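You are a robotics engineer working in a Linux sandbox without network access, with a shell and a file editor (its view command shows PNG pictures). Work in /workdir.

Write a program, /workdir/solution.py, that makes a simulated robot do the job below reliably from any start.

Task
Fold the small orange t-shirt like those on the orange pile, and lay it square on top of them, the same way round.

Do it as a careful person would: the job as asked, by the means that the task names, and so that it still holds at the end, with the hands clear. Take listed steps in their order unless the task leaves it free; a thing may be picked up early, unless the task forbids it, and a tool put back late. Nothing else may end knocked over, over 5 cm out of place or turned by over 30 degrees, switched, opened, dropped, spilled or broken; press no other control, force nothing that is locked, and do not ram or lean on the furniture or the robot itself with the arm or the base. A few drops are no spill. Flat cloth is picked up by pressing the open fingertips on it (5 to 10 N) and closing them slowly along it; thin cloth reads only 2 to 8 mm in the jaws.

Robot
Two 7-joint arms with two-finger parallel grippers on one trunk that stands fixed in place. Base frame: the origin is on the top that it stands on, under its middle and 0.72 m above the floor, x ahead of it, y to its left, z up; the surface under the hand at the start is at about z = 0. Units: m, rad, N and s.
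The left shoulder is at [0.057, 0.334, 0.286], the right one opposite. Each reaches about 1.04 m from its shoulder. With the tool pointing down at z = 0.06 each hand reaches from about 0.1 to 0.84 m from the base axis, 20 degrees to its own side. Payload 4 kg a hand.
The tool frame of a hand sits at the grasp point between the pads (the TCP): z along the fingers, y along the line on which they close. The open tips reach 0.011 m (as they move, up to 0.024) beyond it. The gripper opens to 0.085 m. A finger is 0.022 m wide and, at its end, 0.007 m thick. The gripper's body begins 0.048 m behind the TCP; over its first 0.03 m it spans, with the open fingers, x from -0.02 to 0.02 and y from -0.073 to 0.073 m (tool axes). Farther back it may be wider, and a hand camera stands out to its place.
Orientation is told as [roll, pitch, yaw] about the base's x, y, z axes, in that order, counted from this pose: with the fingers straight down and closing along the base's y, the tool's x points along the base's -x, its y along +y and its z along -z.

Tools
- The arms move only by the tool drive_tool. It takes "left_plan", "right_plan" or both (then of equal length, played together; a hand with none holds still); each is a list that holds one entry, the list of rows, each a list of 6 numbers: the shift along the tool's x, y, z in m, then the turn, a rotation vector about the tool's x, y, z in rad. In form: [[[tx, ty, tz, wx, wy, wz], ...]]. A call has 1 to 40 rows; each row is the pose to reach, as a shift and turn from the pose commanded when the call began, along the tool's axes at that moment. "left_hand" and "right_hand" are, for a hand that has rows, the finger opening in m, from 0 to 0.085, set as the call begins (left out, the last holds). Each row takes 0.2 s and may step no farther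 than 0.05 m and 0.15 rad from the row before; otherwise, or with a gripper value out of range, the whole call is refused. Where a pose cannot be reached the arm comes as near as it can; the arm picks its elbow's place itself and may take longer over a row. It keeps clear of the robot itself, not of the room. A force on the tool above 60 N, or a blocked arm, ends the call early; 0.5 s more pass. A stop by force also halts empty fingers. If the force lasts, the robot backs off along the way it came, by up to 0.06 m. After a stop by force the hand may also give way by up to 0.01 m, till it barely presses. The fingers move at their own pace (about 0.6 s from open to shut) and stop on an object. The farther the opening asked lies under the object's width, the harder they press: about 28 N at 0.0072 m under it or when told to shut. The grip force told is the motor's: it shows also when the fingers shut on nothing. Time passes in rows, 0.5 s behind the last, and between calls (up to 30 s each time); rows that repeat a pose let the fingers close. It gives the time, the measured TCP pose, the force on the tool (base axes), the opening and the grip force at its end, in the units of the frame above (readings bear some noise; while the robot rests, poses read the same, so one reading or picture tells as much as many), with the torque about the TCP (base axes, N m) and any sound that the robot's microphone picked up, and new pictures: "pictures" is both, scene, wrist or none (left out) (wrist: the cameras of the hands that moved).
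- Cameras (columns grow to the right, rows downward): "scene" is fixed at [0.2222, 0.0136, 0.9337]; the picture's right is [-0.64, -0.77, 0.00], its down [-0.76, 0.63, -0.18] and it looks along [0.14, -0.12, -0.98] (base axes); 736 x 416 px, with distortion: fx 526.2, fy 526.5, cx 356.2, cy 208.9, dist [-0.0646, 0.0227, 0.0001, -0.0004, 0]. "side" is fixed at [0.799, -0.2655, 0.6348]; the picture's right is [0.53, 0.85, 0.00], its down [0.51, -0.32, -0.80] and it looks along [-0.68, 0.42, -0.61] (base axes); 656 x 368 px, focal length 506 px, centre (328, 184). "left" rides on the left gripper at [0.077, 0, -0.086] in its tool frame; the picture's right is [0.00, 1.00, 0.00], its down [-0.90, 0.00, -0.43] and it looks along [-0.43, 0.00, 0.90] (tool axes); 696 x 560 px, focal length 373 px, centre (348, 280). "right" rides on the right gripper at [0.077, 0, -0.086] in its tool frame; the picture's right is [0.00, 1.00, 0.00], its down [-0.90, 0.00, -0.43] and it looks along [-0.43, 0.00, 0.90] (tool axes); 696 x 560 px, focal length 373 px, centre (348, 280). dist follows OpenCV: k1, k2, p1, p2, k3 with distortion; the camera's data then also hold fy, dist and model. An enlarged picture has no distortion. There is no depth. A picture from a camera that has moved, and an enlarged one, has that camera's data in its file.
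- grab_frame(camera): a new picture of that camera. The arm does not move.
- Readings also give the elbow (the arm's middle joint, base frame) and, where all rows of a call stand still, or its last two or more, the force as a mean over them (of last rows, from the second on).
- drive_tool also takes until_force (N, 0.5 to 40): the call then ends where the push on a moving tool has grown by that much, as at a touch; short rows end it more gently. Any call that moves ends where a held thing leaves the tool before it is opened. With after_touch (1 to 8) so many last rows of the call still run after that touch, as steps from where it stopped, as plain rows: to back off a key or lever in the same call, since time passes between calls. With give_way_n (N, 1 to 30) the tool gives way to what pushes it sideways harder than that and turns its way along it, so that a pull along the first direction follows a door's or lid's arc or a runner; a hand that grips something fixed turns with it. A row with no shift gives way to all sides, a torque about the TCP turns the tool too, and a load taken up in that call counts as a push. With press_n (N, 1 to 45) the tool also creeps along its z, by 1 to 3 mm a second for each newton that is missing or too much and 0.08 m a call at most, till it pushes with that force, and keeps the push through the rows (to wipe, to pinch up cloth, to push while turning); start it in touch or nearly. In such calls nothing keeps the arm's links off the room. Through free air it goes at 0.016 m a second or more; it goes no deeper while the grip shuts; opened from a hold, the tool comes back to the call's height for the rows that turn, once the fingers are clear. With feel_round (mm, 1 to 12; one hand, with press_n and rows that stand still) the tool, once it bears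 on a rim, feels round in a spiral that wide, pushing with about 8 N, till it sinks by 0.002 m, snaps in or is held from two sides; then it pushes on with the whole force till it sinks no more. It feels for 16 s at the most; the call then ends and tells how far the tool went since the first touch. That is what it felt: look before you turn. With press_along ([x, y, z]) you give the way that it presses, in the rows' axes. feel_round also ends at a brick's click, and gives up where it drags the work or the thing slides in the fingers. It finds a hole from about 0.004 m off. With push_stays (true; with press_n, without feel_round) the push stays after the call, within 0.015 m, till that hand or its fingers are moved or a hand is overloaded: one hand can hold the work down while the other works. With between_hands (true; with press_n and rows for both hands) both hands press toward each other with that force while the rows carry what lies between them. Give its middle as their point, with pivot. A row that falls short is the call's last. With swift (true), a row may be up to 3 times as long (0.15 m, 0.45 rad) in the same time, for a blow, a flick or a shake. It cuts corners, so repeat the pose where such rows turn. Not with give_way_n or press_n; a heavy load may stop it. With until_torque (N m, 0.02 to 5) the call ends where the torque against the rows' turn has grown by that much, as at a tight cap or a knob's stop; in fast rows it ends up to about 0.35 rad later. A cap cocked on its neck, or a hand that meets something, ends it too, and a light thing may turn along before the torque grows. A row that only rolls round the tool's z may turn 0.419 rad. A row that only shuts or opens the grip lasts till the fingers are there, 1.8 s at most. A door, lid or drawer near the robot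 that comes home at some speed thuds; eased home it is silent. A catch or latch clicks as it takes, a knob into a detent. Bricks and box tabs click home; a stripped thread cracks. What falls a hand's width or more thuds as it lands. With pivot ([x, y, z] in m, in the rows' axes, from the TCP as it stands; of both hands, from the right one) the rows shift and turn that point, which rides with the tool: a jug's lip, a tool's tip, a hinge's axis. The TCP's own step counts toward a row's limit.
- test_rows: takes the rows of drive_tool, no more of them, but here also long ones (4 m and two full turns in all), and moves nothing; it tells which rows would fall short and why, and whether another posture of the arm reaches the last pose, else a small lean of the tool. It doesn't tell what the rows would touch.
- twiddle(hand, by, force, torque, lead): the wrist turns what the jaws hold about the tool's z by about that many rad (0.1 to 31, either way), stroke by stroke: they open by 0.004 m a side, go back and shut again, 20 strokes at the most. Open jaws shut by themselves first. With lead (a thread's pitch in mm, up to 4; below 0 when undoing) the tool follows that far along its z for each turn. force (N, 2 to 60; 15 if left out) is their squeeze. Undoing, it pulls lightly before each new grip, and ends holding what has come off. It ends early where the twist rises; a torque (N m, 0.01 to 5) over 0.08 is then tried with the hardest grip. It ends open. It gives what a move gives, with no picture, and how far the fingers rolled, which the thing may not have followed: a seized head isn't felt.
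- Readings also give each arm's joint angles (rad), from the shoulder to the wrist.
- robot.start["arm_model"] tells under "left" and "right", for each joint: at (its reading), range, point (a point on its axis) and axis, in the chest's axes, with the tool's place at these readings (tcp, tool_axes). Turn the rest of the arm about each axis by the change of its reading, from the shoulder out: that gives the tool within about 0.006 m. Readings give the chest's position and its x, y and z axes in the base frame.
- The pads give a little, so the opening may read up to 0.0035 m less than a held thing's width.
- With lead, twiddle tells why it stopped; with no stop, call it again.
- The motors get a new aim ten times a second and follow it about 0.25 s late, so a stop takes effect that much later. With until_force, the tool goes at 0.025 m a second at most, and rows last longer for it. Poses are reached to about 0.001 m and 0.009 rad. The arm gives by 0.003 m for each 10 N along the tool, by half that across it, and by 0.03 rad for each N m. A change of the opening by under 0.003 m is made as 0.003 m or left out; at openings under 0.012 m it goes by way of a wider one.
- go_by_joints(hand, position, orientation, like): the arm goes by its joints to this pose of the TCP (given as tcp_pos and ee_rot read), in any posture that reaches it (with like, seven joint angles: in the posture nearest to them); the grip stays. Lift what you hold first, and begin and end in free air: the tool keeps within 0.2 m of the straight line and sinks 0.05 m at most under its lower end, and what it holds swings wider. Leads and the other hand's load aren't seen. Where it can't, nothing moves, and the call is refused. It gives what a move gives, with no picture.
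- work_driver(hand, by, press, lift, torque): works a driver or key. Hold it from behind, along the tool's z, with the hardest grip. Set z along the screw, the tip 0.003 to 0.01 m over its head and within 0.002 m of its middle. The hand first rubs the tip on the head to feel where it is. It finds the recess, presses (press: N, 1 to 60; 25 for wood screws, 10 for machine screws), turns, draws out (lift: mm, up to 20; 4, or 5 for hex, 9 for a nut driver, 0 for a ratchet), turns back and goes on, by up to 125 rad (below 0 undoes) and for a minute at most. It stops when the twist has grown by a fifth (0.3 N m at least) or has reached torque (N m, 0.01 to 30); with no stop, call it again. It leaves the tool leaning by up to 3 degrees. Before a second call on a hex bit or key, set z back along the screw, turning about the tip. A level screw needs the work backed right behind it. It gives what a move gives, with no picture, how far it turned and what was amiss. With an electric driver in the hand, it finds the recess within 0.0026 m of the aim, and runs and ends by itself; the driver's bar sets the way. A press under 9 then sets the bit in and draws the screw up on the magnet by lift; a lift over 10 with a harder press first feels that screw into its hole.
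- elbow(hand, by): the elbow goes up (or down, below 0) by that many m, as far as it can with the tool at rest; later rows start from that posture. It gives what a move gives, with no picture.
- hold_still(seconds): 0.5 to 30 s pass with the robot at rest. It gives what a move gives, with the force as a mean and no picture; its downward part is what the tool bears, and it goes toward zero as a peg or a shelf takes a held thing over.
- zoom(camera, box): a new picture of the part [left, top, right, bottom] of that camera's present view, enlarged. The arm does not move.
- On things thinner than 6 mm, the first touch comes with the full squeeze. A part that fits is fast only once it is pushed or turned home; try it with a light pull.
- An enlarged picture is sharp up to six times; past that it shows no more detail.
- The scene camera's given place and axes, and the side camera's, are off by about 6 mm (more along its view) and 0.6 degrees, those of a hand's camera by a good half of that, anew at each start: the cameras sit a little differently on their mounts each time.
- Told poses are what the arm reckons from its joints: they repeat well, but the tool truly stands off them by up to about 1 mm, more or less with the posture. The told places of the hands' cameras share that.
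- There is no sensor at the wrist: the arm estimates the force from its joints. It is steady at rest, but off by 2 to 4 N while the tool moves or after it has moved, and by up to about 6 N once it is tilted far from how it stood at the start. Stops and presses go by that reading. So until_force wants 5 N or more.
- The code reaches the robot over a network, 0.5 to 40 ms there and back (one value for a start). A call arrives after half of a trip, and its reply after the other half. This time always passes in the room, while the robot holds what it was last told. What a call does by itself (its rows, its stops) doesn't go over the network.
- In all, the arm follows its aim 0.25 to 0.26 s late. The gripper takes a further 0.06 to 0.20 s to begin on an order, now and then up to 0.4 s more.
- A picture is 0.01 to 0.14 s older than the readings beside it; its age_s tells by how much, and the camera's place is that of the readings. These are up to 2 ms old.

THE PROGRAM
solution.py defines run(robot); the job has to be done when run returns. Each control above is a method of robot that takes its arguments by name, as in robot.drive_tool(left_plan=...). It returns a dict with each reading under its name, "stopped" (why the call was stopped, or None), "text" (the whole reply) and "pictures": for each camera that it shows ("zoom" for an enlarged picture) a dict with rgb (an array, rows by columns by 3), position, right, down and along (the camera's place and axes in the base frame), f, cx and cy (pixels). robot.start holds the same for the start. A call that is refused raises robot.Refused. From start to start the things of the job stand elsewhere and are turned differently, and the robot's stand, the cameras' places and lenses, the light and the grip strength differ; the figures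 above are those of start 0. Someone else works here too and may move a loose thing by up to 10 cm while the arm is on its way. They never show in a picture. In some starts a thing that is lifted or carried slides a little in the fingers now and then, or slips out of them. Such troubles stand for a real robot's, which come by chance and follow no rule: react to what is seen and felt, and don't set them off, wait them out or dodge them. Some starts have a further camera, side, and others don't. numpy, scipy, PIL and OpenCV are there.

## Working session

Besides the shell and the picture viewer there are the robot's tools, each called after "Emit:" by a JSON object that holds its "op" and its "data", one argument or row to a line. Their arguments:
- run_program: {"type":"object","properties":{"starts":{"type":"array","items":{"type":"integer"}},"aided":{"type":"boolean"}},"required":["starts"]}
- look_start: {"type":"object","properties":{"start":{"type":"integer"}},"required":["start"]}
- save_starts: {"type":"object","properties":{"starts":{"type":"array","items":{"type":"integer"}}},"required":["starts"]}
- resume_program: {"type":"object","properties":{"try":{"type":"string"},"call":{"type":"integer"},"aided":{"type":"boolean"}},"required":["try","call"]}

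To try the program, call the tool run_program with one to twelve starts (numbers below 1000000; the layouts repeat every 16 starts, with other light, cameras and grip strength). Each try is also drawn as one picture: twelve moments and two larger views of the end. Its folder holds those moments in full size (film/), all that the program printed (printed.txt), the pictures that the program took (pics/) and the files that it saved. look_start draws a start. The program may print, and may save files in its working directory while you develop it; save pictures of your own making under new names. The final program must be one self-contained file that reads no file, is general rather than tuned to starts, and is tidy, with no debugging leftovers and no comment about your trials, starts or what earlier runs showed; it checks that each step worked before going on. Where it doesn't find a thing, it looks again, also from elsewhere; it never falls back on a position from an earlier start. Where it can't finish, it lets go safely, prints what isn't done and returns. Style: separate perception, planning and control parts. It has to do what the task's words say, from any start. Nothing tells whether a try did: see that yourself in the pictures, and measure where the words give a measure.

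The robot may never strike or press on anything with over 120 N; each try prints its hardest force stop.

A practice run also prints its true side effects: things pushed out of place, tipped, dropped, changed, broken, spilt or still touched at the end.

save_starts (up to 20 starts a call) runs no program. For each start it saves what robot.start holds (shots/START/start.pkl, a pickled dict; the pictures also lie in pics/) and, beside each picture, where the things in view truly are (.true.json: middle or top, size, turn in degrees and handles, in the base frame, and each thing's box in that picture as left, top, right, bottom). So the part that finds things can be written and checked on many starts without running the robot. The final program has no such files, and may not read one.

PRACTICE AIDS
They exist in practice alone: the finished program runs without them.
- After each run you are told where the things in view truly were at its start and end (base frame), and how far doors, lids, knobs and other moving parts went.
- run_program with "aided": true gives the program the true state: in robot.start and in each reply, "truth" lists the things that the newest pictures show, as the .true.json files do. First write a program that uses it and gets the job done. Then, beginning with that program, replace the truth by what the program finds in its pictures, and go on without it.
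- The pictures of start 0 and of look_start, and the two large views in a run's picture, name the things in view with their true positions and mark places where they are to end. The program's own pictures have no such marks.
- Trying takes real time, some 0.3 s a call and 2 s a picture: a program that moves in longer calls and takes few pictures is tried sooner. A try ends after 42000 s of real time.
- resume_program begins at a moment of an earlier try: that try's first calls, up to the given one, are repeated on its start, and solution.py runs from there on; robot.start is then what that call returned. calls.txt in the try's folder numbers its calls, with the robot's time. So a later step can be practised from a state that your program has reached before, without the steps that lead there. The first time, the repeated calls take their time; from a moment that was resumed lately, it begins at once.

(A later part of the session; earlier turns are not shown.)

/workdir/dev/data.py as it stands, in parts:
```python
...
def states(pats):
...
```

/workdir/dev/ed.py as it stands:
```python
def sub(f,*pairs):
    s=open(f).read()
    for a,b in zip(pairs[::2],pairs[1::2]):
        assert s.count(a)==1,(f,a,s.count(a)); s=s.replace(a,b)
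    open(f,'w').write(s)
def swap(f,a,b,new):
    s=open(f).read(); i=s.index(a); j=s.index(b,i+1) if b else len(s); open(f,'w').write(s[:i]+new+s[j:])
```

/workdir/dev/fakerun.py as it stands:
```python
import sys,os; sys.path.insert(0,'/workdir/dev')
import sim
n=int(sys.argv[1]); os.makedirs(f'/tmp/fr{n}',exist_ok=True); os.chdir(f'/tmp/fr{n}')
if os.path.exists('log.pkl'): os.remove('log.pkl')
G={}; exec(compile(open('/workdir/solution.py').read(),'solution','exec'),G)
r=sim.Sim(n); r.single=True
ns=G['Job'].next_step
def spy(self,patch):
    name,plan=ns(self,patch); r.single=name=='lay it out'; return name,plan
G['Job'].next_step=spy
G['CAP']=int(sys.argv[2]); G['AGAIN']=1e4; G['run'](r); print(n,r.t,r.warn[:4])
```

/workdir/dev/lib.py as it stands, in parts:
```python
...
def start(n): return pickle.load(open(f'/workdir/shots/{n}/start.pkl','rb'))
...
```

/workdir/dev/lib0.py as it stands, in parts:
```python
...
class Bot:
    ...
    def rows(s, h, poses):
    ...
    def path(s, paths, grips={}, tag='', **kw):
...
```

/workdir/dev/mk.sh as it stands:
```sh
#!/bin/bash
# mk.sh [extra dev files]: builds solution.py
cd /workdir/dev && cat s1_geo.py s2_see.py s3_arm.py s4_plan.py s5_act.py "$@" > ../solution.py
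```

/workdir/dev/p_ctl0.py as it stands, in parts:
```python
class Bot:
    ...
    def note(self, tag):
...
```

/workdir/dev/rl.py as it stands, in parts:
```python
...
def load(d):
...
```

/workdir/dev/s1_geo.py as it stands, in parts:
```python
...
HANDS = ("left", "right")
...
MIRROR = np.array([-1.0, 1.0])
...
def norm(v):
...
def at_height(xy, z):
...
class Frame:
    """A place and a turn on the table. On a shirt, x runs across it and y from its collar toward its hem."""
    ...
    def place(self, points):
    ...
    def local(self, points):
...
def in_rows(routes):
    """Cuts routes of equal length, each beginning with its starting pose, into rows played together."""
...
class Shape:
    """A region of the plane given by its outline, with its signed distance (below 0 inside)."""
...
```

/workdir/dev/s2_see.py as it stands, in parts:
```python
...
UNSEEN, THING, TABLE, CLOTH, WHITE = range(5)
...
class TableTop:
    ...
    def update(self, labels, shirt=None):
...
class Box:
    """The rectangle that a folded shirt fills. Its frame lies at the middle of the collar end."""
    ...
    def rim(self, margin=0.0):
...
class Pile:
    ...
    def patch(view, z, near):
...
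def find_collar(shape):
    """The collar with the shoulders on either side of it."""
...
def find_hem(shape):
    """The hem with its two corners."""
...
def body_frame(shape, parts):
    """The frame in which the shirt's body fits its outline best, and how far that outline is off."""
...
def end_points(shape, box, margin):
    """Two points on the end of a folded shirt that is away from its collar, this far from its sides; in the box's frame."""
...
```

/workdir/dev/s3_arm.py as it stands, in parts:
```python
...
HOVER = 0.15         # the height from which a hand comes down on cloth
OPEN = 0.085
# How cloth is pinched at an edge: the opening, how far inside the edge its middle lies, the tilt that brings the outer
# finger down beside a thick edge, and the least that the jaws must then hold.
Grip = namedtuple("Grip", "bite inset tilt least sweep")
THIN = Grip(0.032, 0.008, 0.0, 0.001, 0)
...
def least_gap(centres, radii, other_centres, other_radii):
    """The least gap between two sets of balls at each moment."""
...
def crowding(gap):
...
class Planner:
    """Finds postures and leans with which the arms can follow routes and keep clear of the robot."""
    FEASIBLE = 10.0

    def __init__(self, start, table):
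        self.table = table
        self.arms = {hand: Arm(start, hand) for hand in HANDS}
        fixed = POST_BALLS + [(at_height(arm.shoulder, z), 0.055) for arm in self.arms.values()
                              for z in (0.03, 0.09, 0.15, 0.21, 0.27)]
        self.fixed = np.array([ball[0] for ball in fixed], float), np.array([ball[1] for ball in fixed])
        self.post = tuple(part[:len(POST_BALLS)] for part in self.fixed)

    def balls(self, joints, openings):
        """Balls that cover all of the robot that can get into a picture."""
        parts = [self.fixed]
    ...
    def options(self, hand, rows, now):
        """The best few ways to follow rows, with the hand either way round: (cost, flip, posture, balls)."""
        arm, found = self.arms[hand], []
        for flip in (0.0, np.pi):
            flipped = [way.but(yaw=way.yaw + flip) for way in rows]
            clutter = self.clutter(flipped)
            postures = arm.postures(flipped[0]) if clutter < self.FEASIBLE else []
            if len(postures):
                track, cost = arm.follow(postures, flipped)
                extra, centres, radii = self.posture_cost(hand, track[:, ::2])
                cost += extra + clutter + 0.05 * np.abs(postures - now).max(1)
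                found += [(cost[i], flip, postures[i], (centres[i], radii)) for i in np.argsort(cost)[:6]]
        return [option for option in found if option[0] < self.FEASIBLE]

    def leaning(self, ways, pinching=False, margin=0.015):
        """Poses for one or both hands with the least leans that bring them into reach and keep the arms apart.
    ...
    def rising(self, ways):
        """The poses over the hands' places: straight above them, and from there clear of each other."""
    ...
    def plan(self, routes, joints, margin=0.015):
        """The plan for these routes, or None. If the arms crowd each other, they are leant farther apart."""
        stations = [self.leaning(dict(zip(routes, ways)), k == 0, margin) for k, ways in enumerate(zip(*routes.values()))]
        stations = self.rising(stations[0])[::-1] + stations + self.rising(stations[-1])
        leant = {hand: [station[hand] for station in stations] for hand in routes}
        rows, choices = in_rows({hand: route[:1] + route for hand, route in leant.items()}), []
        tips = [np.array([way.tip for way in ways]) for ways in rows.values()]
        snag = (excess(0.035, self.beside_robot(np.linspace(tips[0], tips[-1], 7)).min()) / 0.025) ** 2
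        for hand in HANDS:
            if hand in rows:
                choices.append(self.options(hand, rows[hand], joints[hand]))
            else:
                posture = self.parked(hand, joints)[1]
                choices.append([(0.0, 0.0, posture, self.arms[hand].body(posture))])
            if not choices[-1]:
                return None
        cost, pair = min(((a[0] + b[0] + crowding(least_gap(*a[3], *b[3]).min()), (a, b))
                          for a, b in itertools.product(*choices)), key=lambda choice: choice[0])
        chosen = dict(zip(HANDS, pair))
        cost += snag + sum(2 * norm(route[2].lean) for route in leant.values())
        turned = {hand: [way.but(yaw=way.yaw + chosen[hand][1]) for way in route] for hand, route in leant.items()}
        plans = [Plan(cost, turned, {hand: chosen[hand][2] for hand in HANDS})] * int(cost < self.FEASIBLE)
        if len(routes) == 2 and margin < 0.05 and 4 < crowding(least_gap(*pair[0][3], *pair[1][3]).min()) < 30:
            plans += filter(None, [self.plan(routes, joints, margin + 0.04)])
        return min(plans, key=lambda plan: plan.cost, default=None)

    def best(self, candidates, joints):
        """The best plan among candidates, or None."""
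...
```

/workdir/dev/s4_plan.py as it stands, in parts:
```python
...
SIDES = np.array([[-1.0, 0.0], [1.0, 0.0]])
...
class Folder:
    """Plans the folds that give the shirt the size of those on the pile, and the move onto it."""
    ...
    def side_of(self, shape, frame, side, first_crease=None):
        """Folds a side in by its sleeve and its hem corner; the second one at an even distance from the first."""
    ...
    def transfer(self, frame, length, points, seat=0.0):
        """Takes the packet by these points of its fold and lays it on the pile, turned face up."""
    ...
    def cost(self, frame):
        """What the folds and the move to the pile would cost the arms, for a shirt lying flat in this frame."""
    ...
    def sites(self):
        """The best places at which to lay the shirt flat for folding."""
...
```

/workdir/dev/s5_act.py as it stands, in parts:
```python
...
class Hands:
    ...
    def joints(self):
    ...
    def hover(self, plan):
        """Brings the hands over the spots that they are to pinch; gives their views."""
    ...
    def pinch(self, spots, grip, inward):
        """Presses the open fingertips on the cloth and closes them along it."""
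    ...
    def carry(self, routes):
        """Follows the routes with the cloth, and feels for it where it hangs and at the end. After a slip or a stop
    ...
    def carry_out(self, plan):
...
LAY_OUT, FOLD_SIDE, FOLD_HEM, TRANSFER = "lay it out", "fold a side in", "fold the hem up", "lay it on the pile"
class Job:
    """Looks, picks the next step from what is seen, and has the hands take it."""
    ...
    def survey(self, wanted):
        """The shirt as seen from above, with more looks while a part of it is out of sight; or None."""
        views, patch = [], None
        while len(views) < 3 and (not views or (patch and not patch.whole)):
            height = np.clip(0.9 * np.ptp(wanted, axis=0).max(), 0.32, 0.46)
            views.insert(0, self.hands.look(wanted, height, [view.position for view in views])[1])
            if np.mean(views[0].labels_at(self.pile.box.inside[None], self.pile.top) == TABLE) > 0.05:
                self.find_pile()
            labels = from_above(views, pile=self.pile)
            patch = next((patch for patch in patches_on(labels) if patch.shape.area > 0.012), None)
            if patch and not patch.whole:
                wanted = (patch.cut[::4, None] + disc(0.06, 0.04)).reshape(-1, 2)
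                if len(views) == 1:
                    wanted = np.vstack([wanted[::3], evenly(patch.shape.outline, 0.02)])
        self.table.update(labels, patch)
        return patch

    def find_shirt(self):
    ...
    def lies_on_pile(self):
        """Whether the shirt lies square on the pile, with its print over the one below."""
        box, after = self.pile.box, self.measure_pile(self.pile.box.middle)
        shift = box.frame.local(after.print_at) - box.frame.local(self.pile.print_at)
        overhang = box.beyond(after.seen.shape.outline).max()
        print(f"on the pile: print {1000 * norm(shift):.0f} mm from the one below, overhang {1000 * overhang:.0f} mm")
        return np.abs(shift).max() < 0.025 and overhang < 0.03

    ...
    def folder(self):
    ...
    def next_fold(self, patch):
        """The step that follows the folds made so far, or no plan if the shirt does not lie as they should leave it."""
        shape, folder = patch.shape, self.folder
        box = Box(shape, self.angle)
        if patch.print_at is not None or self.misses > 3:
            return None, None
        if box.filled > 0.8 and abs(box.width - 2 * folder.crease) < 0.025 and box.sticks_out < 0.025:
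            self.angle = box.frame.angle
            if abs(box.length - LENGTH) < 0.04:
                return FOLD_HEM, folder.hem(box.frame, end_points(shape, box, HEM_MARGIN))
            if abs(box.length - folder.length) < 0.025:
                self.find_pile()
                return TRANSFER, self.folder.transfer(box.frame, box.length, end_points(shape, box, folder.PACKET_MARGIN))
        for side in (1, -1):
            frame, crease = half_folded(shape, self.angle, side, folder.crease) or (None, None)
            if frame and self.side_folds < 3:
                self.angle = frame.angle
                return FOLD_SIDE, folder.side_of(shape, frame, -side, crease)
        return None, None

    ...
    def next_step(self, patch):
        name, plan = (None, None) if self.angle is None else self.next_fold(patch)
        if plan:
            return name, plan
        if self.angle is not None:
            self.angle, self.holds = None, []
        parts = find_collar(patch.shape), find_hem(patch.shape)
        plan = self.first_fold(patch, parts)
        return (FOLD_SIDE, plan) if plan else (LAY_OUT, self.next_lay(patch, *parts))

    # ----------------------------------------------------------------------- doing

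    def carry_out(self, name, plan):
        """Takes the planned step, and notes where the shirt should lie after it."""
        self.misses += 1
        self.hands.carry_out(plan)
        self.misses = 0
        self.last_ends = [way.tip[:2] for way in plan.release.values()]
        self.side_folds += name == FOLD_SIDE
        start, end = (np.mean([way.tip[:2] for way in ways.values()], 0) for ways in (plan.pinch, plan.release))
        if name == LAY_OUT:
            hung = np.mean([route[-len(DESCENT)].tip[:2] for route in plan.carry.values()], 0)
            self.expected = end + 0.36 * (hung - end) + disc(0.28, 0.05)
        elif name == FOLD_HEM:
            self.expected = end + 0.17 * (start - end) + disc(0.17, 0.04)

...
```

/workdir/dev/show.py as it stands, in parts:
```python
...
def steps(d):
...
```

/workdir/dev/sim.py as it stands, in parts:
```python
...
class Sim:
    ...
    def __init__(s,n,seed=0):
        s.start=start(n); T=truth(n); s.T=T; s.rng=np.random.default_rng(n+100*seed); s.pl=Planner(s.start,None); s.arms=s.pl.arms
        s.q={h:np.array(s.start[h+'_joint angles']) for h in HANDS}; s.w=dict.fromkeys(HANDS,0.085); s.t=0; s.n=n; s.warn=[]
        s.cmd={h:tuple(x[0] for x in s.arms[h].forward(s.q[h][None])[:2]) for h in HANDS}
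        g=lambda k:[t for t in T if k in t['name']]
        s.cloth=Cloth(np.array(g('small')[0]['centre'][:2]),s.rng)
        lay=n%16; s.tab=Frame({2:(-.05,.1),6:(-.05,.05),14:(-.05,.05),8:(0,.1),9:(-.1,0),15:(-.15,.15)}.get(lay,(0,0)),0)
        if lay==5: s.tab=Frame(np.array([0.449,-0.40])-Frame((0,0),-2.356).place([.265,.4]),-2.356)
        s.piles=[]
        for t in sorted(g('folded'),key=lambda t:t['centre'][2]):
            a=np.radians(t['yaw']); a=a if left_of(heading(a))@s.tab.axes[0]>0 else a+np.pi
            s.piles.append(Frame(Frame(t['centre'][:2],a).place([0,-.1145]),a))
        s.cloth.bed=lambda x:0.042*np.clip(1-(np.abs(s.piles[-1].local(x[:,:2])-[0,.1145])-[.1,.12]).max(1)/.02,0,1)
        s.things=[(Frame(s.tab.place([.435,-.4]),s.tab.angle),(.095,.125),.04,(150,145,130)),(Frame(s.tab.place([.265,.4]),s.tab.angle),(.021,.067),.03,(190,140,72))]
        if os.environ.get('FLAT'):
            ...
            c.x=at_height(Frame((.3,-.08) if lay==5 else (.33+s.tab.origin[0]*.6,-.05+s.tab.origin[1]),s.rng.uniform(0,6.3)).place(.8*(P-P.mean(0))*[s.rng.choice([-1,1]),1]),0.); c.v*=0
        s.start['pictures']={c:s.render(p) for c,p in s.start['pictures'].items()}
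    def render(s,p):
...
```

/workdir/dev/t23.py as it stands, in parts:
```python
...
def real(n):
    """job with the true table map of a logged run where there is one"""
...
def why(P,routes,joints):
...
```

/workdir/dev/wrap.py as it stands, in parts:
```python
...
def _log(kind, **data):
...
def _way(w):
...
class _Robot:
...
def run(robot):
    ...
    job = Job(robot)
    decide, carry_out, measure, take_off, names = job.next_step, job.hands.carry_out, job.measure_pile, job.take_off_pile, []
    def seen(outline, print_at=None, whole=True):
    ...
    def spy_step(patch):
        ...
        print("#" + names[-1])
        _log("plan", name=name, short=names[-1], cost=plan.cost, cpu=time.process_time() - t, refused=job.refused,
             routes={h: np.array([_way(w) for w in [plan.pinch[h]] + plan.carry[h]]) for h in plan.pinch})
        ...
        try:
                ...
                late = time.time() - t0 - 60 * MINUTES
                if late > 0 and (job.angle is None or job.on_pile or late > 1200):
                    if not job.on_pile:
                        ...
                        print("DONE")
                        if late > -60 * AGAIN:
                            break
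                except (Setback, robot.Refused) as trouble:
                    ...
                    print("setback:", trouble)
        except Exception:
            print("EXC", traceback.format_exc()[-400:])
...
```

```bash
cd /workdir/dev; export OMP_NUM_THREADS=1 OPENBLAS_NUM_THREADS=1; cat t22.py; cat viz.py; cat > t24.py <<'E'
from t23 import *
for n in map(int,sys.argv[1:]):
    r,job=real(n); t=time.time(); S=sorted(job.folder.sites(),key=lambda s:s.cost)
    print(n,'%.0fs'%(time.time()-t),len(S),*[f"{np.degrees(s.frame.angle):.0f}°{np.round(s.frame.origin,2)} {s.cost:.1f};" for s in S[:6]],flush=True)
E
(python t24.py 0 2 5 6 & python t24.py 8 9 14 15; wait) 2>&1
```

```text
from sim import *
import io,contextlib
def setup(n):
    f=f'/tmp/job_{n}.pkl'
    r=Sim(n); job=Job(r); job.find_pile(); p=job.find_shirt()
    for c in ((.2,.1),(.2,-.15),(.45,0)): job.table.update(from_above([job.hands.look(np.array(c)+disc(.26,.05),.46)[1]],pile=job.pile),p)
    return r,job
if __name__=='__main__':
  for n in map(int,sys.argv[1:]):
    r,job=setup(n); T=job.table; O=MAP[::10,::10].reshape(-1,2); O=O[T.room(O)>0].astype(float); w=np.where(np.abs(BODY[:,0])>HALF_WIDTH+.02,.05,.12)
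    for flip in (0,1):
        Folder.FLIP=bool(flip); F=job.folder; out=[]
        for a in np.arange(24)*15:
            t=Frame((0,0),np.radians(a)); placed=lambda P:O+t.place(P)[:,None]
            c1=w@np.clip(1-T.room(placed(BODY))/.03,0,2.5)**2; c2=F.strain(placed); i=np.argmin(c1+c2); out.append((c1[i]+c2[i],a,O[i],c1[i],c2[i]))
        out.sort(key=lambda o:o[0])
        print(n,'flip' if flip else 'keep',*[f"{a}°{np.round(o,2)} {c1:.1f}+{c2:.1f}+{F.cost(Frame(o,np.radians(a))):.1f};" for _,a,o,c1,c2 in out[:6]],flush=True)
import sys, glob, pickle, numpy as np, cv2
def proj(pic,P):
    d=np.asarray(P,float)-np.array(pic['position']); z=d@np.array(pic['along']); x=d@np.array(pic['right'])/z; y=d@np.array(pic['down'])/z
    if 'dist' in pic and pic['dist'] is not None:
        k1,k2,p1,p2,k3=pic['dist']; r=x*x+y*y; s=1+k1*r+k2*r*r+k3*r**3
        x,y=x*s+2*p1*x*y+p2*(r+2*x*x),y*s+p1*(r+2*y*y)+2*p2*x*y
    u=pic['cx']+pic['f']*x; v=pic['cy']+pic.get('fy',pic['f'])*y
    return np.where(z>0,u,-1e4),np.where(z>0,v,-1e4)
def top(pic,truth=None,c=(0.35,0.0),size=(0.6,0.68),res=0.0015,z=0.004,label=''):
    H,W=int(size[0]/res),int(size[1]/res)
    X=c[0]+(H/2-np.arange(H))*res; Y=c[1]+(W/2-np.arange(W))*res
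    P=np.stack(np.broadcast_arrays(X[:,None],Y[None],z),-1); u,v=proj(pic,P)
    im=cv2.remap(np.ascontiguousarray(pic['rgb'][:,:,::-1]),u.astype('f4'),v.astype('f4'),cv2.INTER_LINEAR)
    px=lambda p:(int(W/2-(p[1]-c[1])/res),int(H/2-(p[0]-c[0])/res))
    for t in truth or []:
        if 'small' in t['name']:
            for n,p in zip(['h0','h1','s2','s3','n'],t['own_corners']+[t['neck']]):
                cv2.circle(im,px(p),3,(255,0,0),-1); cv2.putText(im,n,(px(p)[0]+4,px(p)[1]),0,0.45,(0,0,0),1)
    cv2.putText(im,label,(4,16),0,0.55,(0,0,0),3); cv2.putText(im,label,(4,16),0,0.55,(255,255,255),1)
    return im
def grid(ims,cols,out='m.png'):
    H=max(i.shape[0] for i in ims); W=max(i.shape[1] for i in ims); R=(len(ims)+cols-1)//cols
    c=np.zeros((R*H,cols*W,3),np.uint8)
    for k,i in enumerate(ims): c[k//cols*H:k//cols*H+i.shape[0],k%cols*W:k%cols*W+i.shape[1]]=i
    cv2.imwrite(out,c)
def shot(d,pat,k=0):
    return pickle.load(open(sorted(glob.glob(f'{d}/shot_*{pat}.pkl'))[k],'rb'))
0 46s 12 75°[ 0.6  -0.06] 2.3; 345°[ 0.32 -0.26] 3.1; 195°[0.34 0.2 ] 3.5; 60°[ 0.58 -0.12] 3.9; 345°[ 0.28 -0.28] 4.0; 180°[0.36 0.22] 4.6;
8 56s 12 180°[0.36 0.26] 6.7; 45°[ 0.48 -0.08] 6.9; 180°[0.32 0.28] 7.4; 195°[0.26 0.26] 7.9; 0°[ 0.28 -0.22] 8.2; 180°[0.28 0.3 ] 10.7;
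2 42s 10 195°[0.22 0.3 ] 6.2; 180°[0.28 0.3 ] 10.4; 195°[0.26 0.32] 10.6; 180°[0.26 0.34] 10.7; 195°[0.18 0.28] 12.3; 30°[ 0.36 -0.14] 13.3;
9 43s 12 345°[ 0.24 -0.28] 5.5; 195°[0.22 0.3 ] 7.7; 195°[0.24 0.26] 8.4; 0°[ 0.26 -0.26] 9.8; 180°[0.28 0.24] 10.3; 345°[ 0.26 -0.24] 10.5;
14 41s 9 195°[0.24 0.28] 5.1; 0°[ 0.26 -0.24] 8.5; 180°[0.26 0.26] 9.7; 195°[0.18 0.28] 11.4; 180°[0.28 0.3 ] 11.4; 165°[0.32 0.26] 13.6;
5 68s 7 0°[ 0.3  -0.34] 12.4; 330°[ 0.22 -0.32] 12.8; 45°[ 0.64 -0.42] 13.8; 0°[ 0.26 -0.32] 13.8; 330°[ 0.18 -0.3 ] 16.7; 15°[ 0.36 -0.3 ] 23.9;
6 45s 12 0°[ 0.32 -0.24] 5.2; 15°[ 0.36 -0.24] 5.8; 180°[0.32 0.24] 6.2; 45°[ 0.46 -0.08] 6.8; 195°[0.3  0.24] 6.9; 345°[ 0.3  -0.24] 7.3;
15 69s 4 195°[0.18 0.32] 14.6; 180°[0.24 0.32] 20.9; 30°[ 0.32 -0.1 ] 23.7; 120°[0.44 0.26] 25.8;
```

```bash
cd /workdir/dev; export OMP_NUM_THREADS=1 OPENBLAS_NUM_THREADS=1; cat > t33.py <<'E'
from t23 import *
from data import states
def job_at(s):
    n=int(s['run'].split('start')[-1]); L=load(s['run']); st=start(n) if os.path.exists(f'/workdir/shots/{n}') else None
    class R: pass
    r=R(); r.start={**[e for e in L if e['kind']=='start'][0]['r'],'pictures':{}}; job=Job(r)
    job.table.update(np.where(np.unpackbits(s['free'])[:650*900].reshape(650,900)>0,TABLE,THING))
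    e=[e for e in L if e['kind']=='pile' and e['box']][0]; from types import SimpleNamespace as NS
    job.pile=NS(top=e['top'],print_at=e['print_at'],box=Box(Shape(e['outline']),e['box'][1])); job.find_pile=lambda:None
    job.hands.reading=[e for e in L if e['kind']=='call' and e['n']<=s['n']][-1]['r']; job.angle=s['angle']
    return job
if __name__=='__main__':
  for s in states(['012*']):
    if s['id'] in sys.argv[1:]:
        job=job_at(s); best=job.planner.best
        def spy(c,j):
            p=best(c,j)
            if not p: [why(job.planner,x.routes,j) for x in c]
            return p
        job.planner.best=spy
        b=Box(s['patch'].shape,job.angle); print(s['id'],'box %.3f %.3f filled %.2f out %.3f'%(b.width,b.length,b.filled,b.sticks_out),b.frame.origin.round(2),np.degrees(b.frame.angle).round())
        name,plan=job.next_fold(s['patch']); print('  ->',name,plan and plan.cost)
E
python t33.py 7.10 1.8 2>&1 | tail -30; python show.py ../runs/012_start7 ../runs/012_start1
```

```text
1.8 box 0.185 0.237 filled 1.00 out 0.014 [0.17 0.03] -89.0
    left 6 ['154.2+1.6+0.0 q7:0.02@29/62', '0.0+0.0+0.0 q6:0.44@41/62']
    right 8 ['1.0+1.5+0.0 q7:0.02@1/62', '0.1+0.5+0.0 q7:0.21@41/62']
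    pair 22.9 gap -0.031@44 lean [[0.2, 0.1, 0.1, 0.2, 0.2, 0.2, 0.0], [0.2, 0.1, 0.3, 0.6, 0.6, 0.7, 0.8]]
    left 7 ['1.6+1.9+0.0 q7:0.02@0/66', '0.0+0.0+0.0 q6:0.49@23/66']
    right 0 ['296.5+1.9+59.1 q6:0.02@5/66', '15.2+0.9+0.0 q6:0.02@5/66']
  -> lay it on the pile None
7.10 box 0.187 0.434 filled 1.00 out 0.009 [0.37 0.15] 180.0
    left 0 ['48.9+1.3+27.6 q4:0.02@3/32', '48.7+1.4+27.6 q4:0.02@3/32']
    right 12 ['0.5+0.0+1.0 q4:0.11@9/32', '0.5+0.0+1.0 q4:0.11@9/32']
    left 12 ['0.0+0.0+0.1 q4:0.28@23/30', '0.0+0.0+0.1 q4:0.28@23/30']
    right 0 ['0.0+0.0+27.6 q4:0.51@6/30', '0.0+0.0+27.6 q4:0.51@6/30']
  -> fold the hem up None
```

View /workdir/m.png

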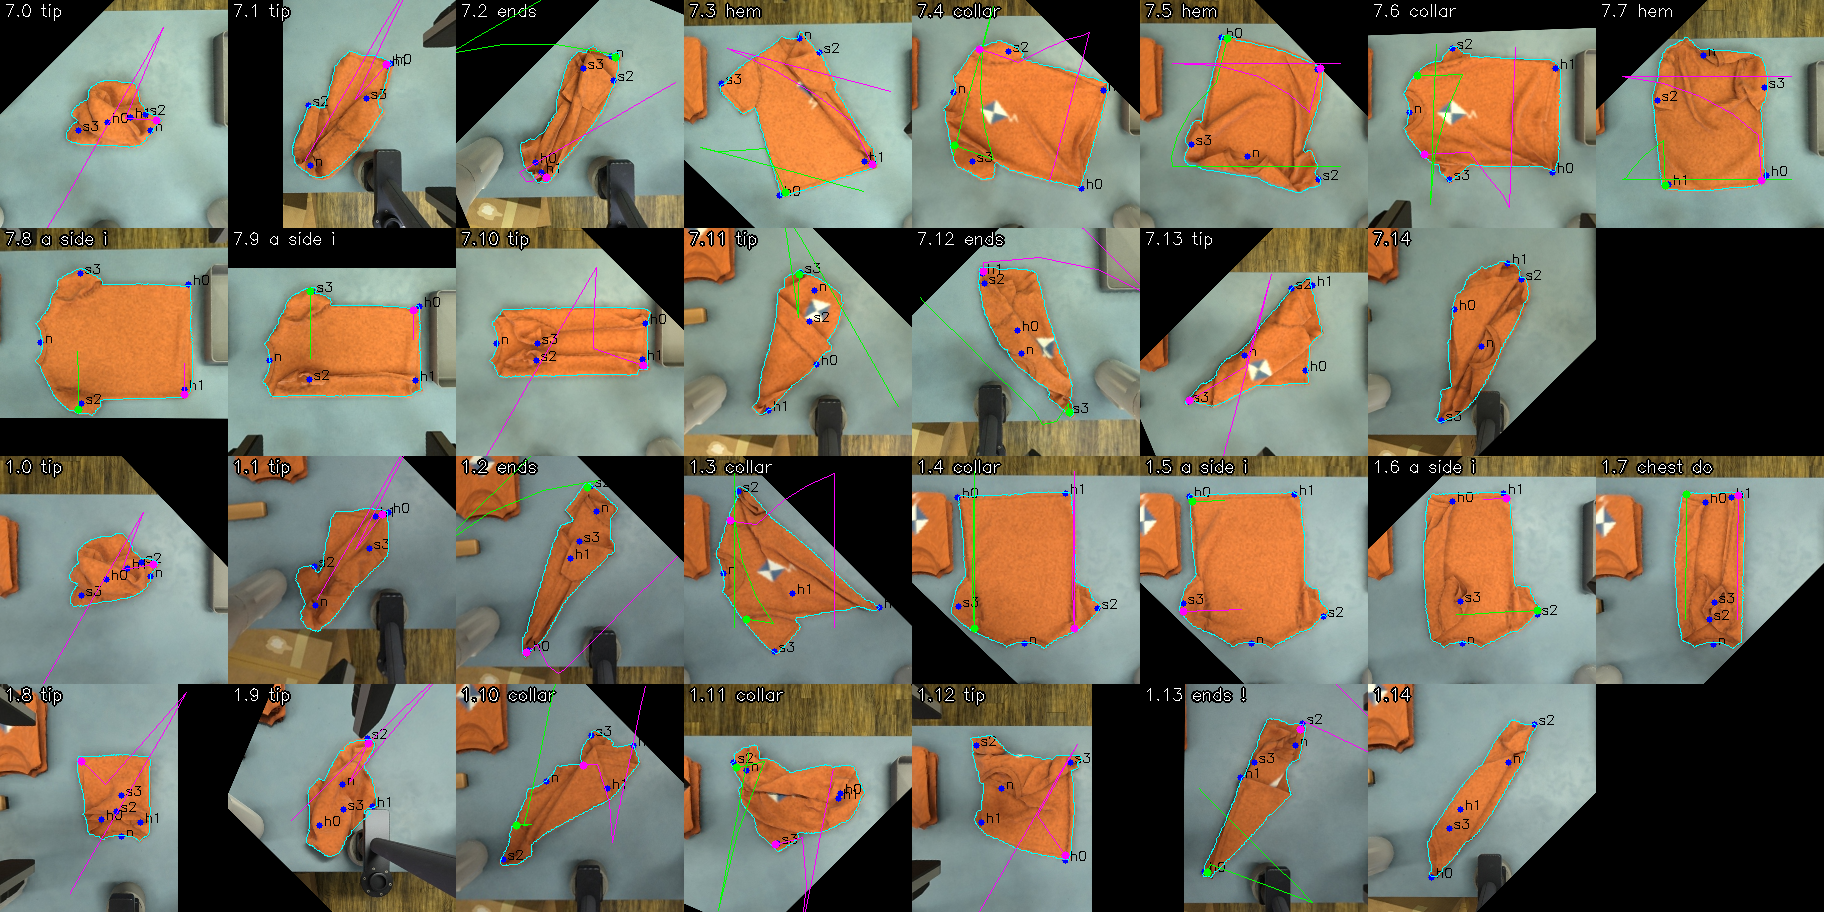

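```bash
cd /workdir/dev; export OMP_NUM_THREADS=1 OPENBLAS_NUM_THREADS=1; cat > e9.py <<'E'
from ed import *
sub('s3_arm.py','''    FEASIBLE = 10.0

    def __init__(self, start, table):
        self.table = table
''','''
    def __init__(self, start, table):
        self.table = table
        self.limit = EASY            # the highest cost of a plan that is still carried out
''','if clutter < self.FEASIBLE else','if clutter < self.limit else','option[0] < self.FEASIBLE]','option[0] < self.limit]','int(cost < self.FEASIBLE)','int(cost < self.limit)',
'OPEN = 0.085\n','OPEN = 0.085\nEASY, TIGHT = 10.0, 16.0\n')
sub('s5_act.py','''        self.table.update(labels, patch)
        return patch
''','''        if self.angle is None:
            self.table.update(labels, patch)
        return patch
''','''        name, plan = (None, None) if self.angle is None else self.next_fold(patch)
        if plan:
            return name, plan
        if self.angle is not None:
            self.angle, self.holds = None, []
''','''        if self.angle is not None:
            self.planner.limit = TIGHT
            name, plan = self.next_fold(patch)
            if plan:
                return name, plan
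            self.angle, self.holds = None, []
        self.planner.limit = EASY
''','''        self.misses += 1
''','''        if self.misses > 1:
            plan.grip = plan.grip._replace(least=THIN.least)
        self.misses += 1
''','''                return TRANSFER, self.folder.transfer(box.frame, box.length, end_points(shape, box, folder.PACKET_MARGIN))
''','''                self.packet = box
                plans = (self.folder.transfer(box.frame, box.length, end_points(shape, box, margin))
                         for margin in (folder.PACKET_MARGIN, 0.03, 0.02))
                return TRANSFER, next(filter(None, plans), None)
''','''        shift = box.frame.local(after.print_at) - box.frame.local(self.pile.print_at)
''','''        shift = self.shift = box.frame.local(after.print_at) - box.frame.local(self.pile.print_at)
''','if patch.print_at is not None or self.misses > 3:','if patch.print_at is not None or self.misses > 4:')
E
python e9.py
cat > c1.py <<'E'
CAP, MINUTES, AGAIN = 22, 125, -1e4
GRIPS = {"A": Grip(0.032, 0.008, 0.0, 0.0036, 0), "B": Grip(0.05, 0.018, 0.08, 0.0036, 0), "C": Grip(0.04, 0.013, 0.1, 0.0036, 0),
         "D": Grip(0.04, 0.013, 0.1, 0.0036, 1), "E": Grip(0.032, 0.008, 0.1, 0.0036, 1)}
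def configure(job, key):
    order, margin, hem, least = {7601: ("DCB", 0.04, "A", 1), 8252: ("CDE", 0.04, "C", 0), 8284: ("BDC", 0.04, "A", 1), 7373: ("ECB", 0.04, "E", 0),
        7809: ("DBA", 0.03, "A", 0), 6362: ("CEB", 0.03, "C", 1), 8382: ("BED", 0.03, "A", 0), 6963: ("ADC", 0.044, "E", 1),
        6641: ("DCE", 0.04, "A", 1), 6872: ("CBD", 0.04, "A", 1), 7700: ("DBC", 0.04, "A", 1), 8814: ("ECD", 0.04, "A", 1)}.get(key, ("DCB", 0.04, "A", 1))
    grips = [GRIPS[g] if least else GRIPS[g]._replace(least=0.001) for g in order]
    Folder.PACKET_GRIP, Folder.PACKET_MARGIN, Folder.HEM_GRIP = grips[0], margin, GRIPS[hem]._replace(least=0.001)
    print(order, margin, hem, least)
    count = [0]
    def relay():
        if not hasattr(job, "shift") or np.abs(job.shift).max() > 0.05 or count[0] > 3:
            raise StopIteration
        Folder.PACKET_GRIP = grips[(count[0] + 1) % 3]
        box = job.pile.box
        job.planner.limit = TIGHT
        plan = job.folder.transfer(Frame(box.frame.place(job.shift), box.frame.angle), job.packet.length,
                                   SIDES * (job.packet.width / 2 - margin) + [0, job.packet.length], job.pile.top + 0.004)
        if not plan:
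            raise StopIteration
        print("R" + order[(count[0] + 1) % 3])
        job.note("relay", plan)
        job.hands.hover(plan)
        job.carry_out(TRANSFER, plan)
        count[0] += 1
        job.lies_on_pile()
    job.take_off_pile = relay
E
python - <<'E'
from ed import *
sub('wrap.py','''    job.next_step, job.hands.carry_out,''','''    def note(name, plan):
        seen(job.pile.box.rim())
        _log("plan", name=name, short=name, cost=plan.cost, grip=tuple(plan.grip),
             routes={h: np.array([_way(w) for w in [plan.pinch[h]] + plan.carry[h]]) for h in plan.pinch})
    job.note = note
    job.next_step, job.hands.carry_out,''','refused=job.refused,','refused=job.refused, grip=tuple(plan.grip),',
'''                if late > 0 and (job.angle is None or job.on_pile or late > 1200):''','''                if late > 0 and (job.angle is None or job.on_pile or late > 1500):''',
'''                        if late > -60 * AGAIN:
''','''                        if AGAIN > 0:
''','''        except Exception:''','''        except StopIteration:
            pass
        except Exception:''')
E
sed -i "s/; G\['AGAIN'\]=1e4//" fakerun.py
./mk.sh wrap.py c1.py; (FLAT=1 timeout 560 python fakerun.py 0 11 & FLAT=1 timeout 560 python fakerun.py 2 11; wait) 2>&1 | tail
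```

```text
DCB 0.04 A 1 | tip | ends | tip | ends | collar | collar | collar | hem | hem | hem | hem
0 400.2768434228513 []
DCE 0.04 A 1 | tip | ends | hem | collar | hem | collar | hem | hem | hem | tip | ends
2 409.3032710148649 []
```

```bash
cd /workdir/dev; export OMP_NUM_THREADS=1 OPENBLAS_NUM_THREADS=1; python show.py /tmp/fr0 /tmp/fr2
```

```text
(no output)
```

View /workdir/m.png

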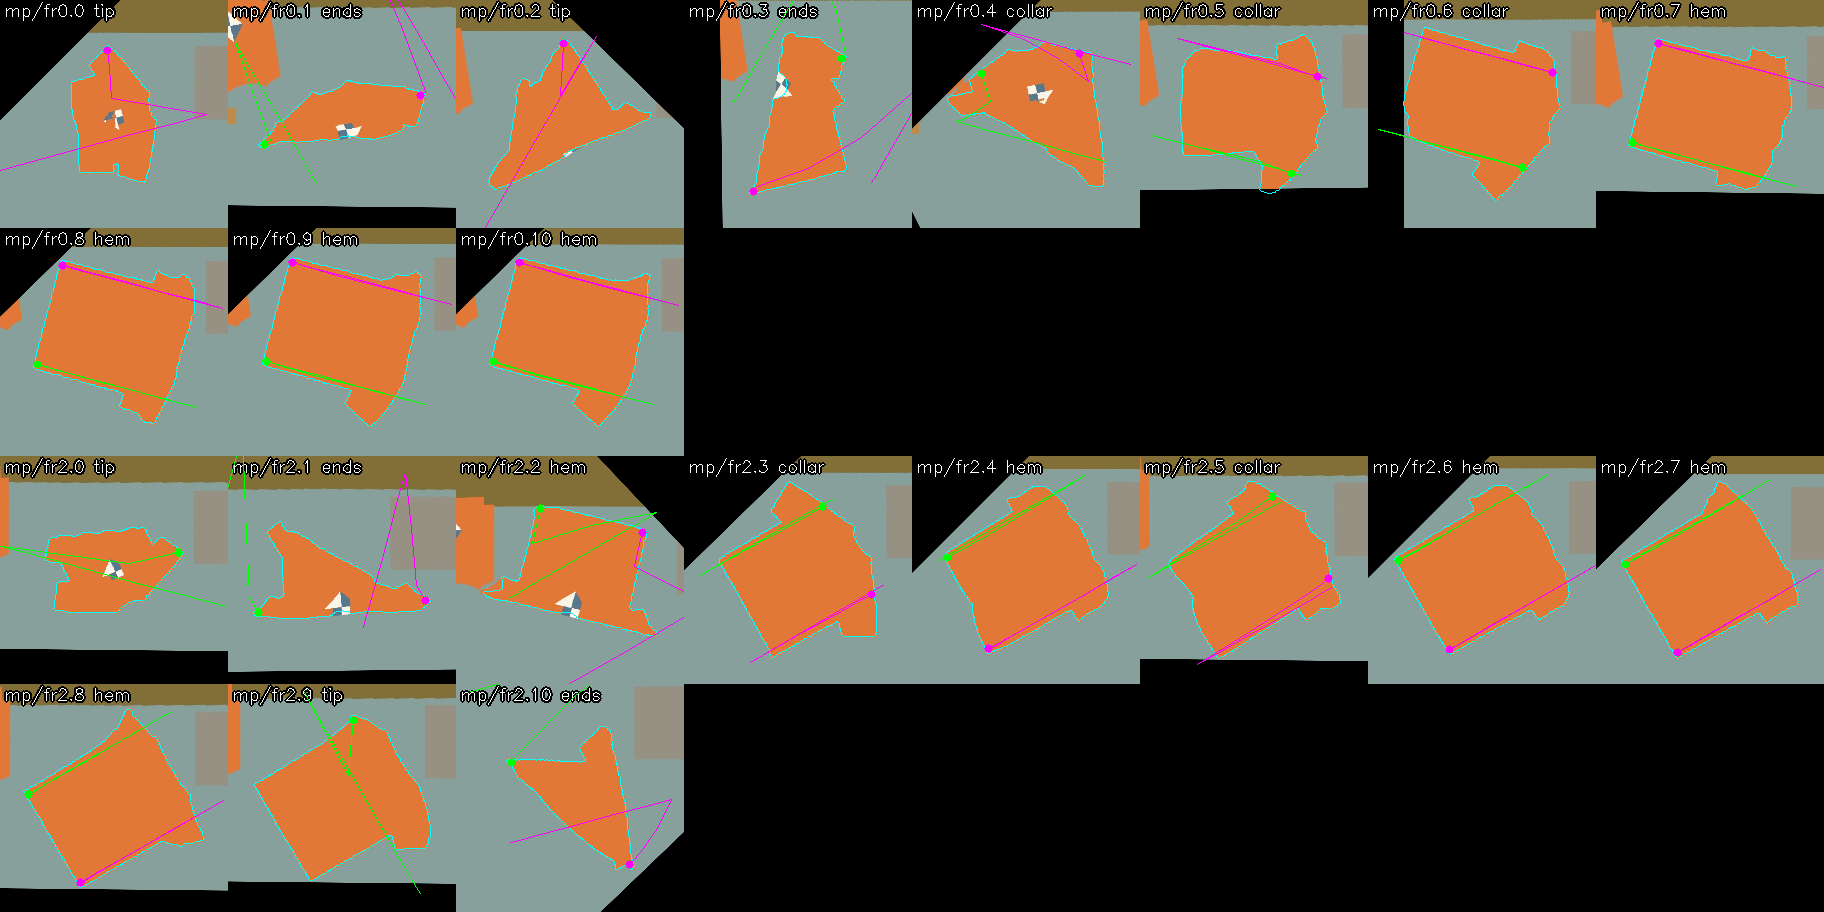

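```bash
cd /workdir/dev; export OMP_NUM_THREADS=1 OPENBLAS_NUM_THREADS=1; python - <<'E'
from ed import *
sub('sim.py',"""        s.start['pictures']={c""","""        if os.environ.get('AT'):
            a,x,y=map(float,os.environ['AT'].split(',')); s.cloth.x=at_height(Frame((x,y),np.radians(a)).place(s.cloth.P),0.); s.cloth.v*=0
            if not os.environ.get('UP'): s.cloth.x=at_height(Frame((x,y),np.radians(a)).place(s.cloth.P*MIRROR),0.)
        s.start['pictures']={c""")
sub('fakerun.py',"G['CAP']=","G['CREEP']=float(os.environ.get('CREEP',0.0)); G['CAP']=")
E
(UP=1 AT=345,.32,-.26 timeout 560 python fakerun.py 0 7 & UP=1 AT=195,.22,.3 timeout 560 python fakerun.py 2 7; wait) 2>&1 | tail; python show.py /tmp/fr0 /tmp/fr2
```

```text
DCE 0.04 A 1 | S | S | H | T | ! print on the pile does not show
2 173.99660504983441 []
DCB 0.04 A 1 | collar | hem | hem | hem | hem | tip | ends
0 261.80087974725484 []
```

View /workdir/m.png

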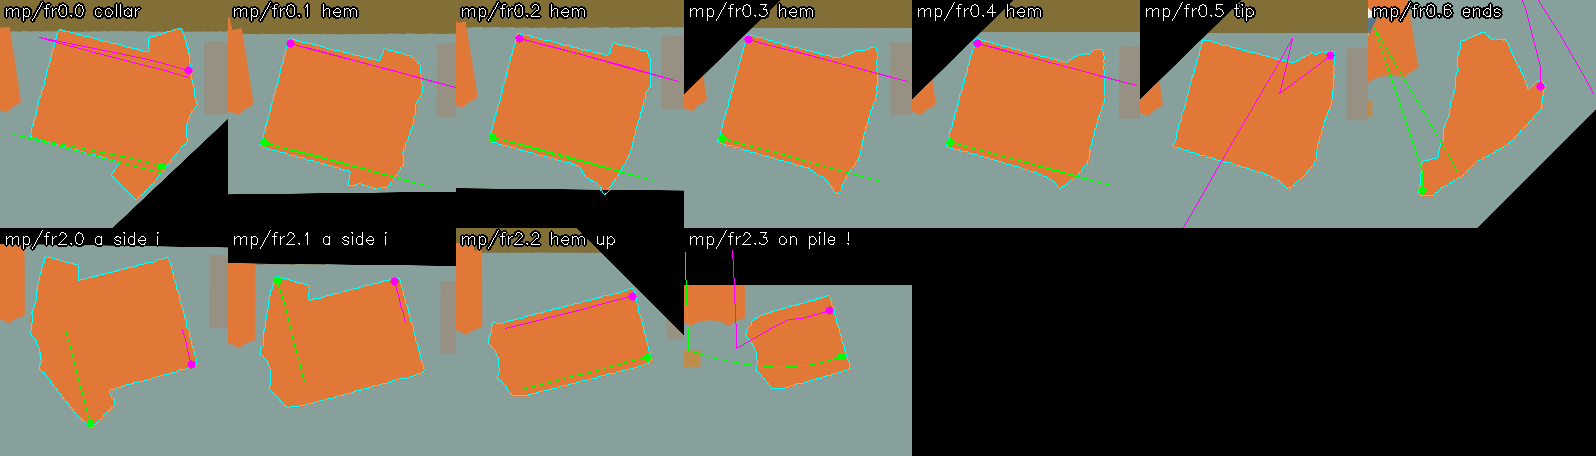

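```bash
cd /workdir/dev; export OMP_NUM_THREADS=1 OPENBLAS_NUM_THREADS=1; cat > t34.py <<'E'
from t33 import *
from show import steps
S,L=steps('/tmp/fr0'); s=S[0]; s['run']='/tmp/fr0'
import t33; t33.start=lambda n:None
class R: pass
def job_at(s):
    L=load(s['run']); r=R(); r.start={**[e for e in L if e['kind']=='start'][0]['r'],'pictures':{}}; job=Job(r)
    job.table.update(np.where(np.unpackbits(s['free'])[:650*900].reshape(650,900)>0,TABLE,THING))
    e=[e for e in L if e['kind']=='pile' and e['box']][0]; from types import SimpleNamespace as NS
    job.pile=NS(top=e['top'],print_at=e['print_at'],box=Box(Shape(e['outline']),e['box'][1])); job.find_pile=lambda:None
    job.hands.reading=[e for e in L if e['kind']=='call' and e['n']<=s['n']][-1]['r']; job.angle=s['angle']
    return job
job=job_at(s); best=job.planner.best
def spy(c,j):
    p=best(c,j); print('plan',p and p.cost)
    if not p: [why(job.planner,x.routes,j) for x in c]
    return p
job.planner.best=spy
sh=Shape(s['outline']); f,m=body_frame(sh,(find_collar(sh),find_hem(sh))); print(m,f.origin,f.angle)
[job.folder.side_of(sh,f,k) for k in (1,-1)]; print(job.folder.cost(f))
box=job.pile.box; F=job.folder; job.planner.limit=TIGHT
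F.transfer(box.frame,.227,SIDES*.051+[0,.227],.04)
E
python t34.py
```

```text
0.0015557503 [ 0.32030922 -0.25993004] -0.26143913048415696
plan None
    left 0 ['83.5+1.4+18.9 q4:0.02@2/30', '83.6+1.4+18.9 q4:0.02@2/30']
    right 12 ['0.0+0.0+4.2 q7:0.38@24/30', '0.0+0.0+4.2 q6:0.54@4/30']
    left 12 ['0.0+0.0+4.2 q6:0.71@1/24', '0.0+0.0+4.2 q7:0.54@18/24']
    right 0 ['0.0+0.0+18.9 q4:0.29@18/24', '0.0+0.0+18.9 q4:0.30@18/24']
plan 1.37322965998163
plan 1.3941020908442352
plan 0.21526499976266913
plan 1.3654970040923164
plan 7.642257257870166
10.617121352569388
plan 10.900520355803831
```

```bash
cd /workdir/dev; export OMP_NUM_THREADS=1 OPENBLAS_NUM_THREADS=1; cat >> t34.py <<'E'
def why2(P,routes,joints,margin):
    st=[P.leaning(dict(zip(routes,ways)),k==0,margin) for k,ways in enumerate(zip(*routes.values()))]
    st=P.rising(st[0])[::-1]+st+P.rising(st[-1]); routes={h:[s[h] for s in st] for h in routes}; rows=in_rows({h:r[:1]+r for h,r in routes.items()})
    ch=[P.options(h,rows[h],joints[h]) for h in HANDS]
    if all(ch):
        c,a,b=min(((a[0]+b[0]+crowding(least_gap(*a[3],*b[3]).min()),a,b) for a,b in itertools.product(*ch)),key=lambda x:x[0]); g=least_gap(*a[3],*b[3]); k=g.argmin()
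        D=norm(a[3][0][k][:,None]-b[3][0][k][None])-a[3][1][:,None]-b[3][1]; i,j=np.unravel_index(D.argmin(),D.shape)
        print('margin',margin,'cost %.1f = %.1f+%.1f'%(c,a[0],b[0]),'flips',a[1],b[1],'gap %.3f@%d/%d balls %d %d'%(g.min(),2*k,2*len(g),i,j),rows['left'][2*k].tip.round(2),rows['right'][2*k].tip.round(2)); print('   ',np.round(g*1000).astype(int))
        for h,r in routes.items(): print('   ',h,[tuple(w.lean.round(1).tolist()) for w in r[2:-1]])
job.planner.best=lambda c,j:[why2(job.planner,x.routes,j,m) for x in c for m in (.015,.055)] and None
print('relay'); F.transfer(box.frame,.227,SIDES*.051+[0,.227],.04)
print('transfer'); F.transfer(f,.227,SIDES*.051+[0,.227])
E
python t34.py | sed -n '/relay/,$p'
```

```text
relay
margin 0.015 cost 9.5 = 0.1+9.4 flips 3.141592653589793 0.0 gap 0.056@26/42 balls 10 10 [0.37 0.37 0.23] [0.39 0.27 0.23]
    [139 156 105  73  72  67  59  59  60  60  57  56  56  56  61  60  59  59
  59  82  99]
    left [(-0.1, -0.0), (0.0, 0.0), (0.0, -0.1), (0.0, -0.1), (0.1, -0.2), (0.1, -0.2), (0.1, -0.2), (0.1, -0.1), (0.0, -0.1), (0.0, -0.1), (0.0, -0.1), (0.0, -0.1), (0.0, -0.1)]
    right [(-0.2, 0.6), (0.1, 0.4), (0.2, 0.4), (0.1, 0.3), (-0.1, 0.2), (-0.1, 0.2), (-0.1, 0.2), (-0.1, 0.2), (0.0, 0.3), (0.1, 0.4), (0.2, 0.4), (0.2, 0.4), (0.2, 0.4)]
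margin 0.055 cost 9.4 = 0.1+9.3 flips 3.141592653589793 3.141592653589793 gap 0.034@22/40 balls 10 14 [0.3  0.35 0.27] [0.32 0.25 0.27]
    [139 101  65  48  47  38  37  37  37  36  35  34  37  39  39  38  37  37
  37 109]
    left [(-0.1, -0.2), (0.1, -0.2), (0.1, -0.2), (0.0, -0.3), (0.1, -0.2), (0.1, -0.2), (0.1, -0.2), (0.1, -0.2), (0.1, -0.2), (0.1, -0.2), (0.1, -0.2), (0.1, -0.2), (0.1, -0.2)]
    right [(-0.2, 0.6), (0.0, 0.5), (0.1, 0.5), (-0.1, 0.4), (-0.1, 0.4), (-0.1, 0.4), (-0.1, 0.4), (-0.1, 0.5), (-0.1, 0.5), (0.0, 0.5), (0.1, 0.5), (0.1, 0.5), (0.1, 0.5)]
transfer
margin 0.015 cost 10.0 = 0.1+0.2 flips 3.141592653589793 3.141592653589793 gap -0.012@32/54 balls 10 14 [0.29 0.33 0.31] [0.3  0.23 0.31]
    [ 19  12  -4  -4  -6  -8  -6  -7 -10 -11 -11 -10 -10 -11 -11 -12 -12  -9
  -9  -9  -4  -4  -3  -2  -2  46 146]
    right [(0.1, -0.1), (0.2, -0.1), (0.2, 0.0), (0.2, 0.1), (0.1, 0.1), (0.1, 0.1), (0.1, 0.2), (-0.1, 0.2), (-0.1, 0.2), (-0.1, 0.2), (-0.1, 0.2), (0.0, 0.3), (0.1, 0.4), (0.2, 0.4), (0.2, 0.4), (0.2, 0.4)]
    left [(-0.3, -0.0), (-0.1, 0.1), (-0.2, 0.0), (-0.2, -0.1), (-0.2, -0.1), (-0.1, -0.2), (-0.1, -0.2), (0.1, -0.2), (0.1, -0.2), (0.1, -0.2), (0.1, -0.1), (0.0, -0.1), (0.0, -0.1), (0.0, -0.1), (0.0, -0.1), (0.0, -0.1)]
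margin 0.055 cost 3.7 = 0.1+0.2 flips 3.141592653589793 3.141592653589793 gap 0.003@14/54 balls 10 14 [ 0.4  -0.11  0.24] [ 0.3  -0.09  0.24]
    [ 19  33  37  37  23   7   6   3   7  12  12  12  13  16  19  19  21  35
  34  37  39  39  38  37  37  37 109]
    right [(0.3, -0.2), (0.2, -0.1), (0.2, -0.1), (0.2, 0.1), (0.2, 0.2), (0.2, 0.2), (0.2, 0.3), (-0.1, 0.4), (-0.1, 0.4), (-0.1, 0.4), (-0.1, 0.5), (-0.1, 0.5), (0.0, 0.5), (0.1, 0.5), (0.1, 0.5), (0.1, 0.5)]
    left [(-0.4, -0.0), (-0.2, 0.1), (-0.2, 0.0), (-0.2, -0.2), (-0.2, -0.1), (-0.1, -0.2), (-0.1, -0.2), (0.1, -0.2), (0.1, -0.2), (0.1, -0.2), (0.1, -0.2), (0.1, -0.2), (0.1, -0.2), (0.1, -0.2), (0.1, -0.2), (0.1, -0.2)]
```

```bash
cd /workdir/dev; export OMP_NUM_THREADS=1 OPENBLAS_NUM_THREADS=1; sed -i 's/job.planner.limit = TIGHT$/job.planner.limit = 20/' c1.py; ./mk.sh wrap.py c1.py
cat > /tmp/fr_relay.py <<'E'
import sys,os; sys.path.insert(0,'/workdir/dev')
src=open('/workdir/dev/fakerun.py').read().replace("G['CREEP']=","""
def fake(self):
    self.shift=G['np'].array([.003,-.004]); return False
G['Job'].lies_on_pile=fake; G['CREEP']=""").replace("; \n","\n")
exec(src)
E
UP=1 AT=195,.22,.3 timeout 560 python /tmp/fr_relay.py 2 7
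```

```text
DCE 0.04 A 1 | S | S | H | T
2 161.75245584306538 []
```

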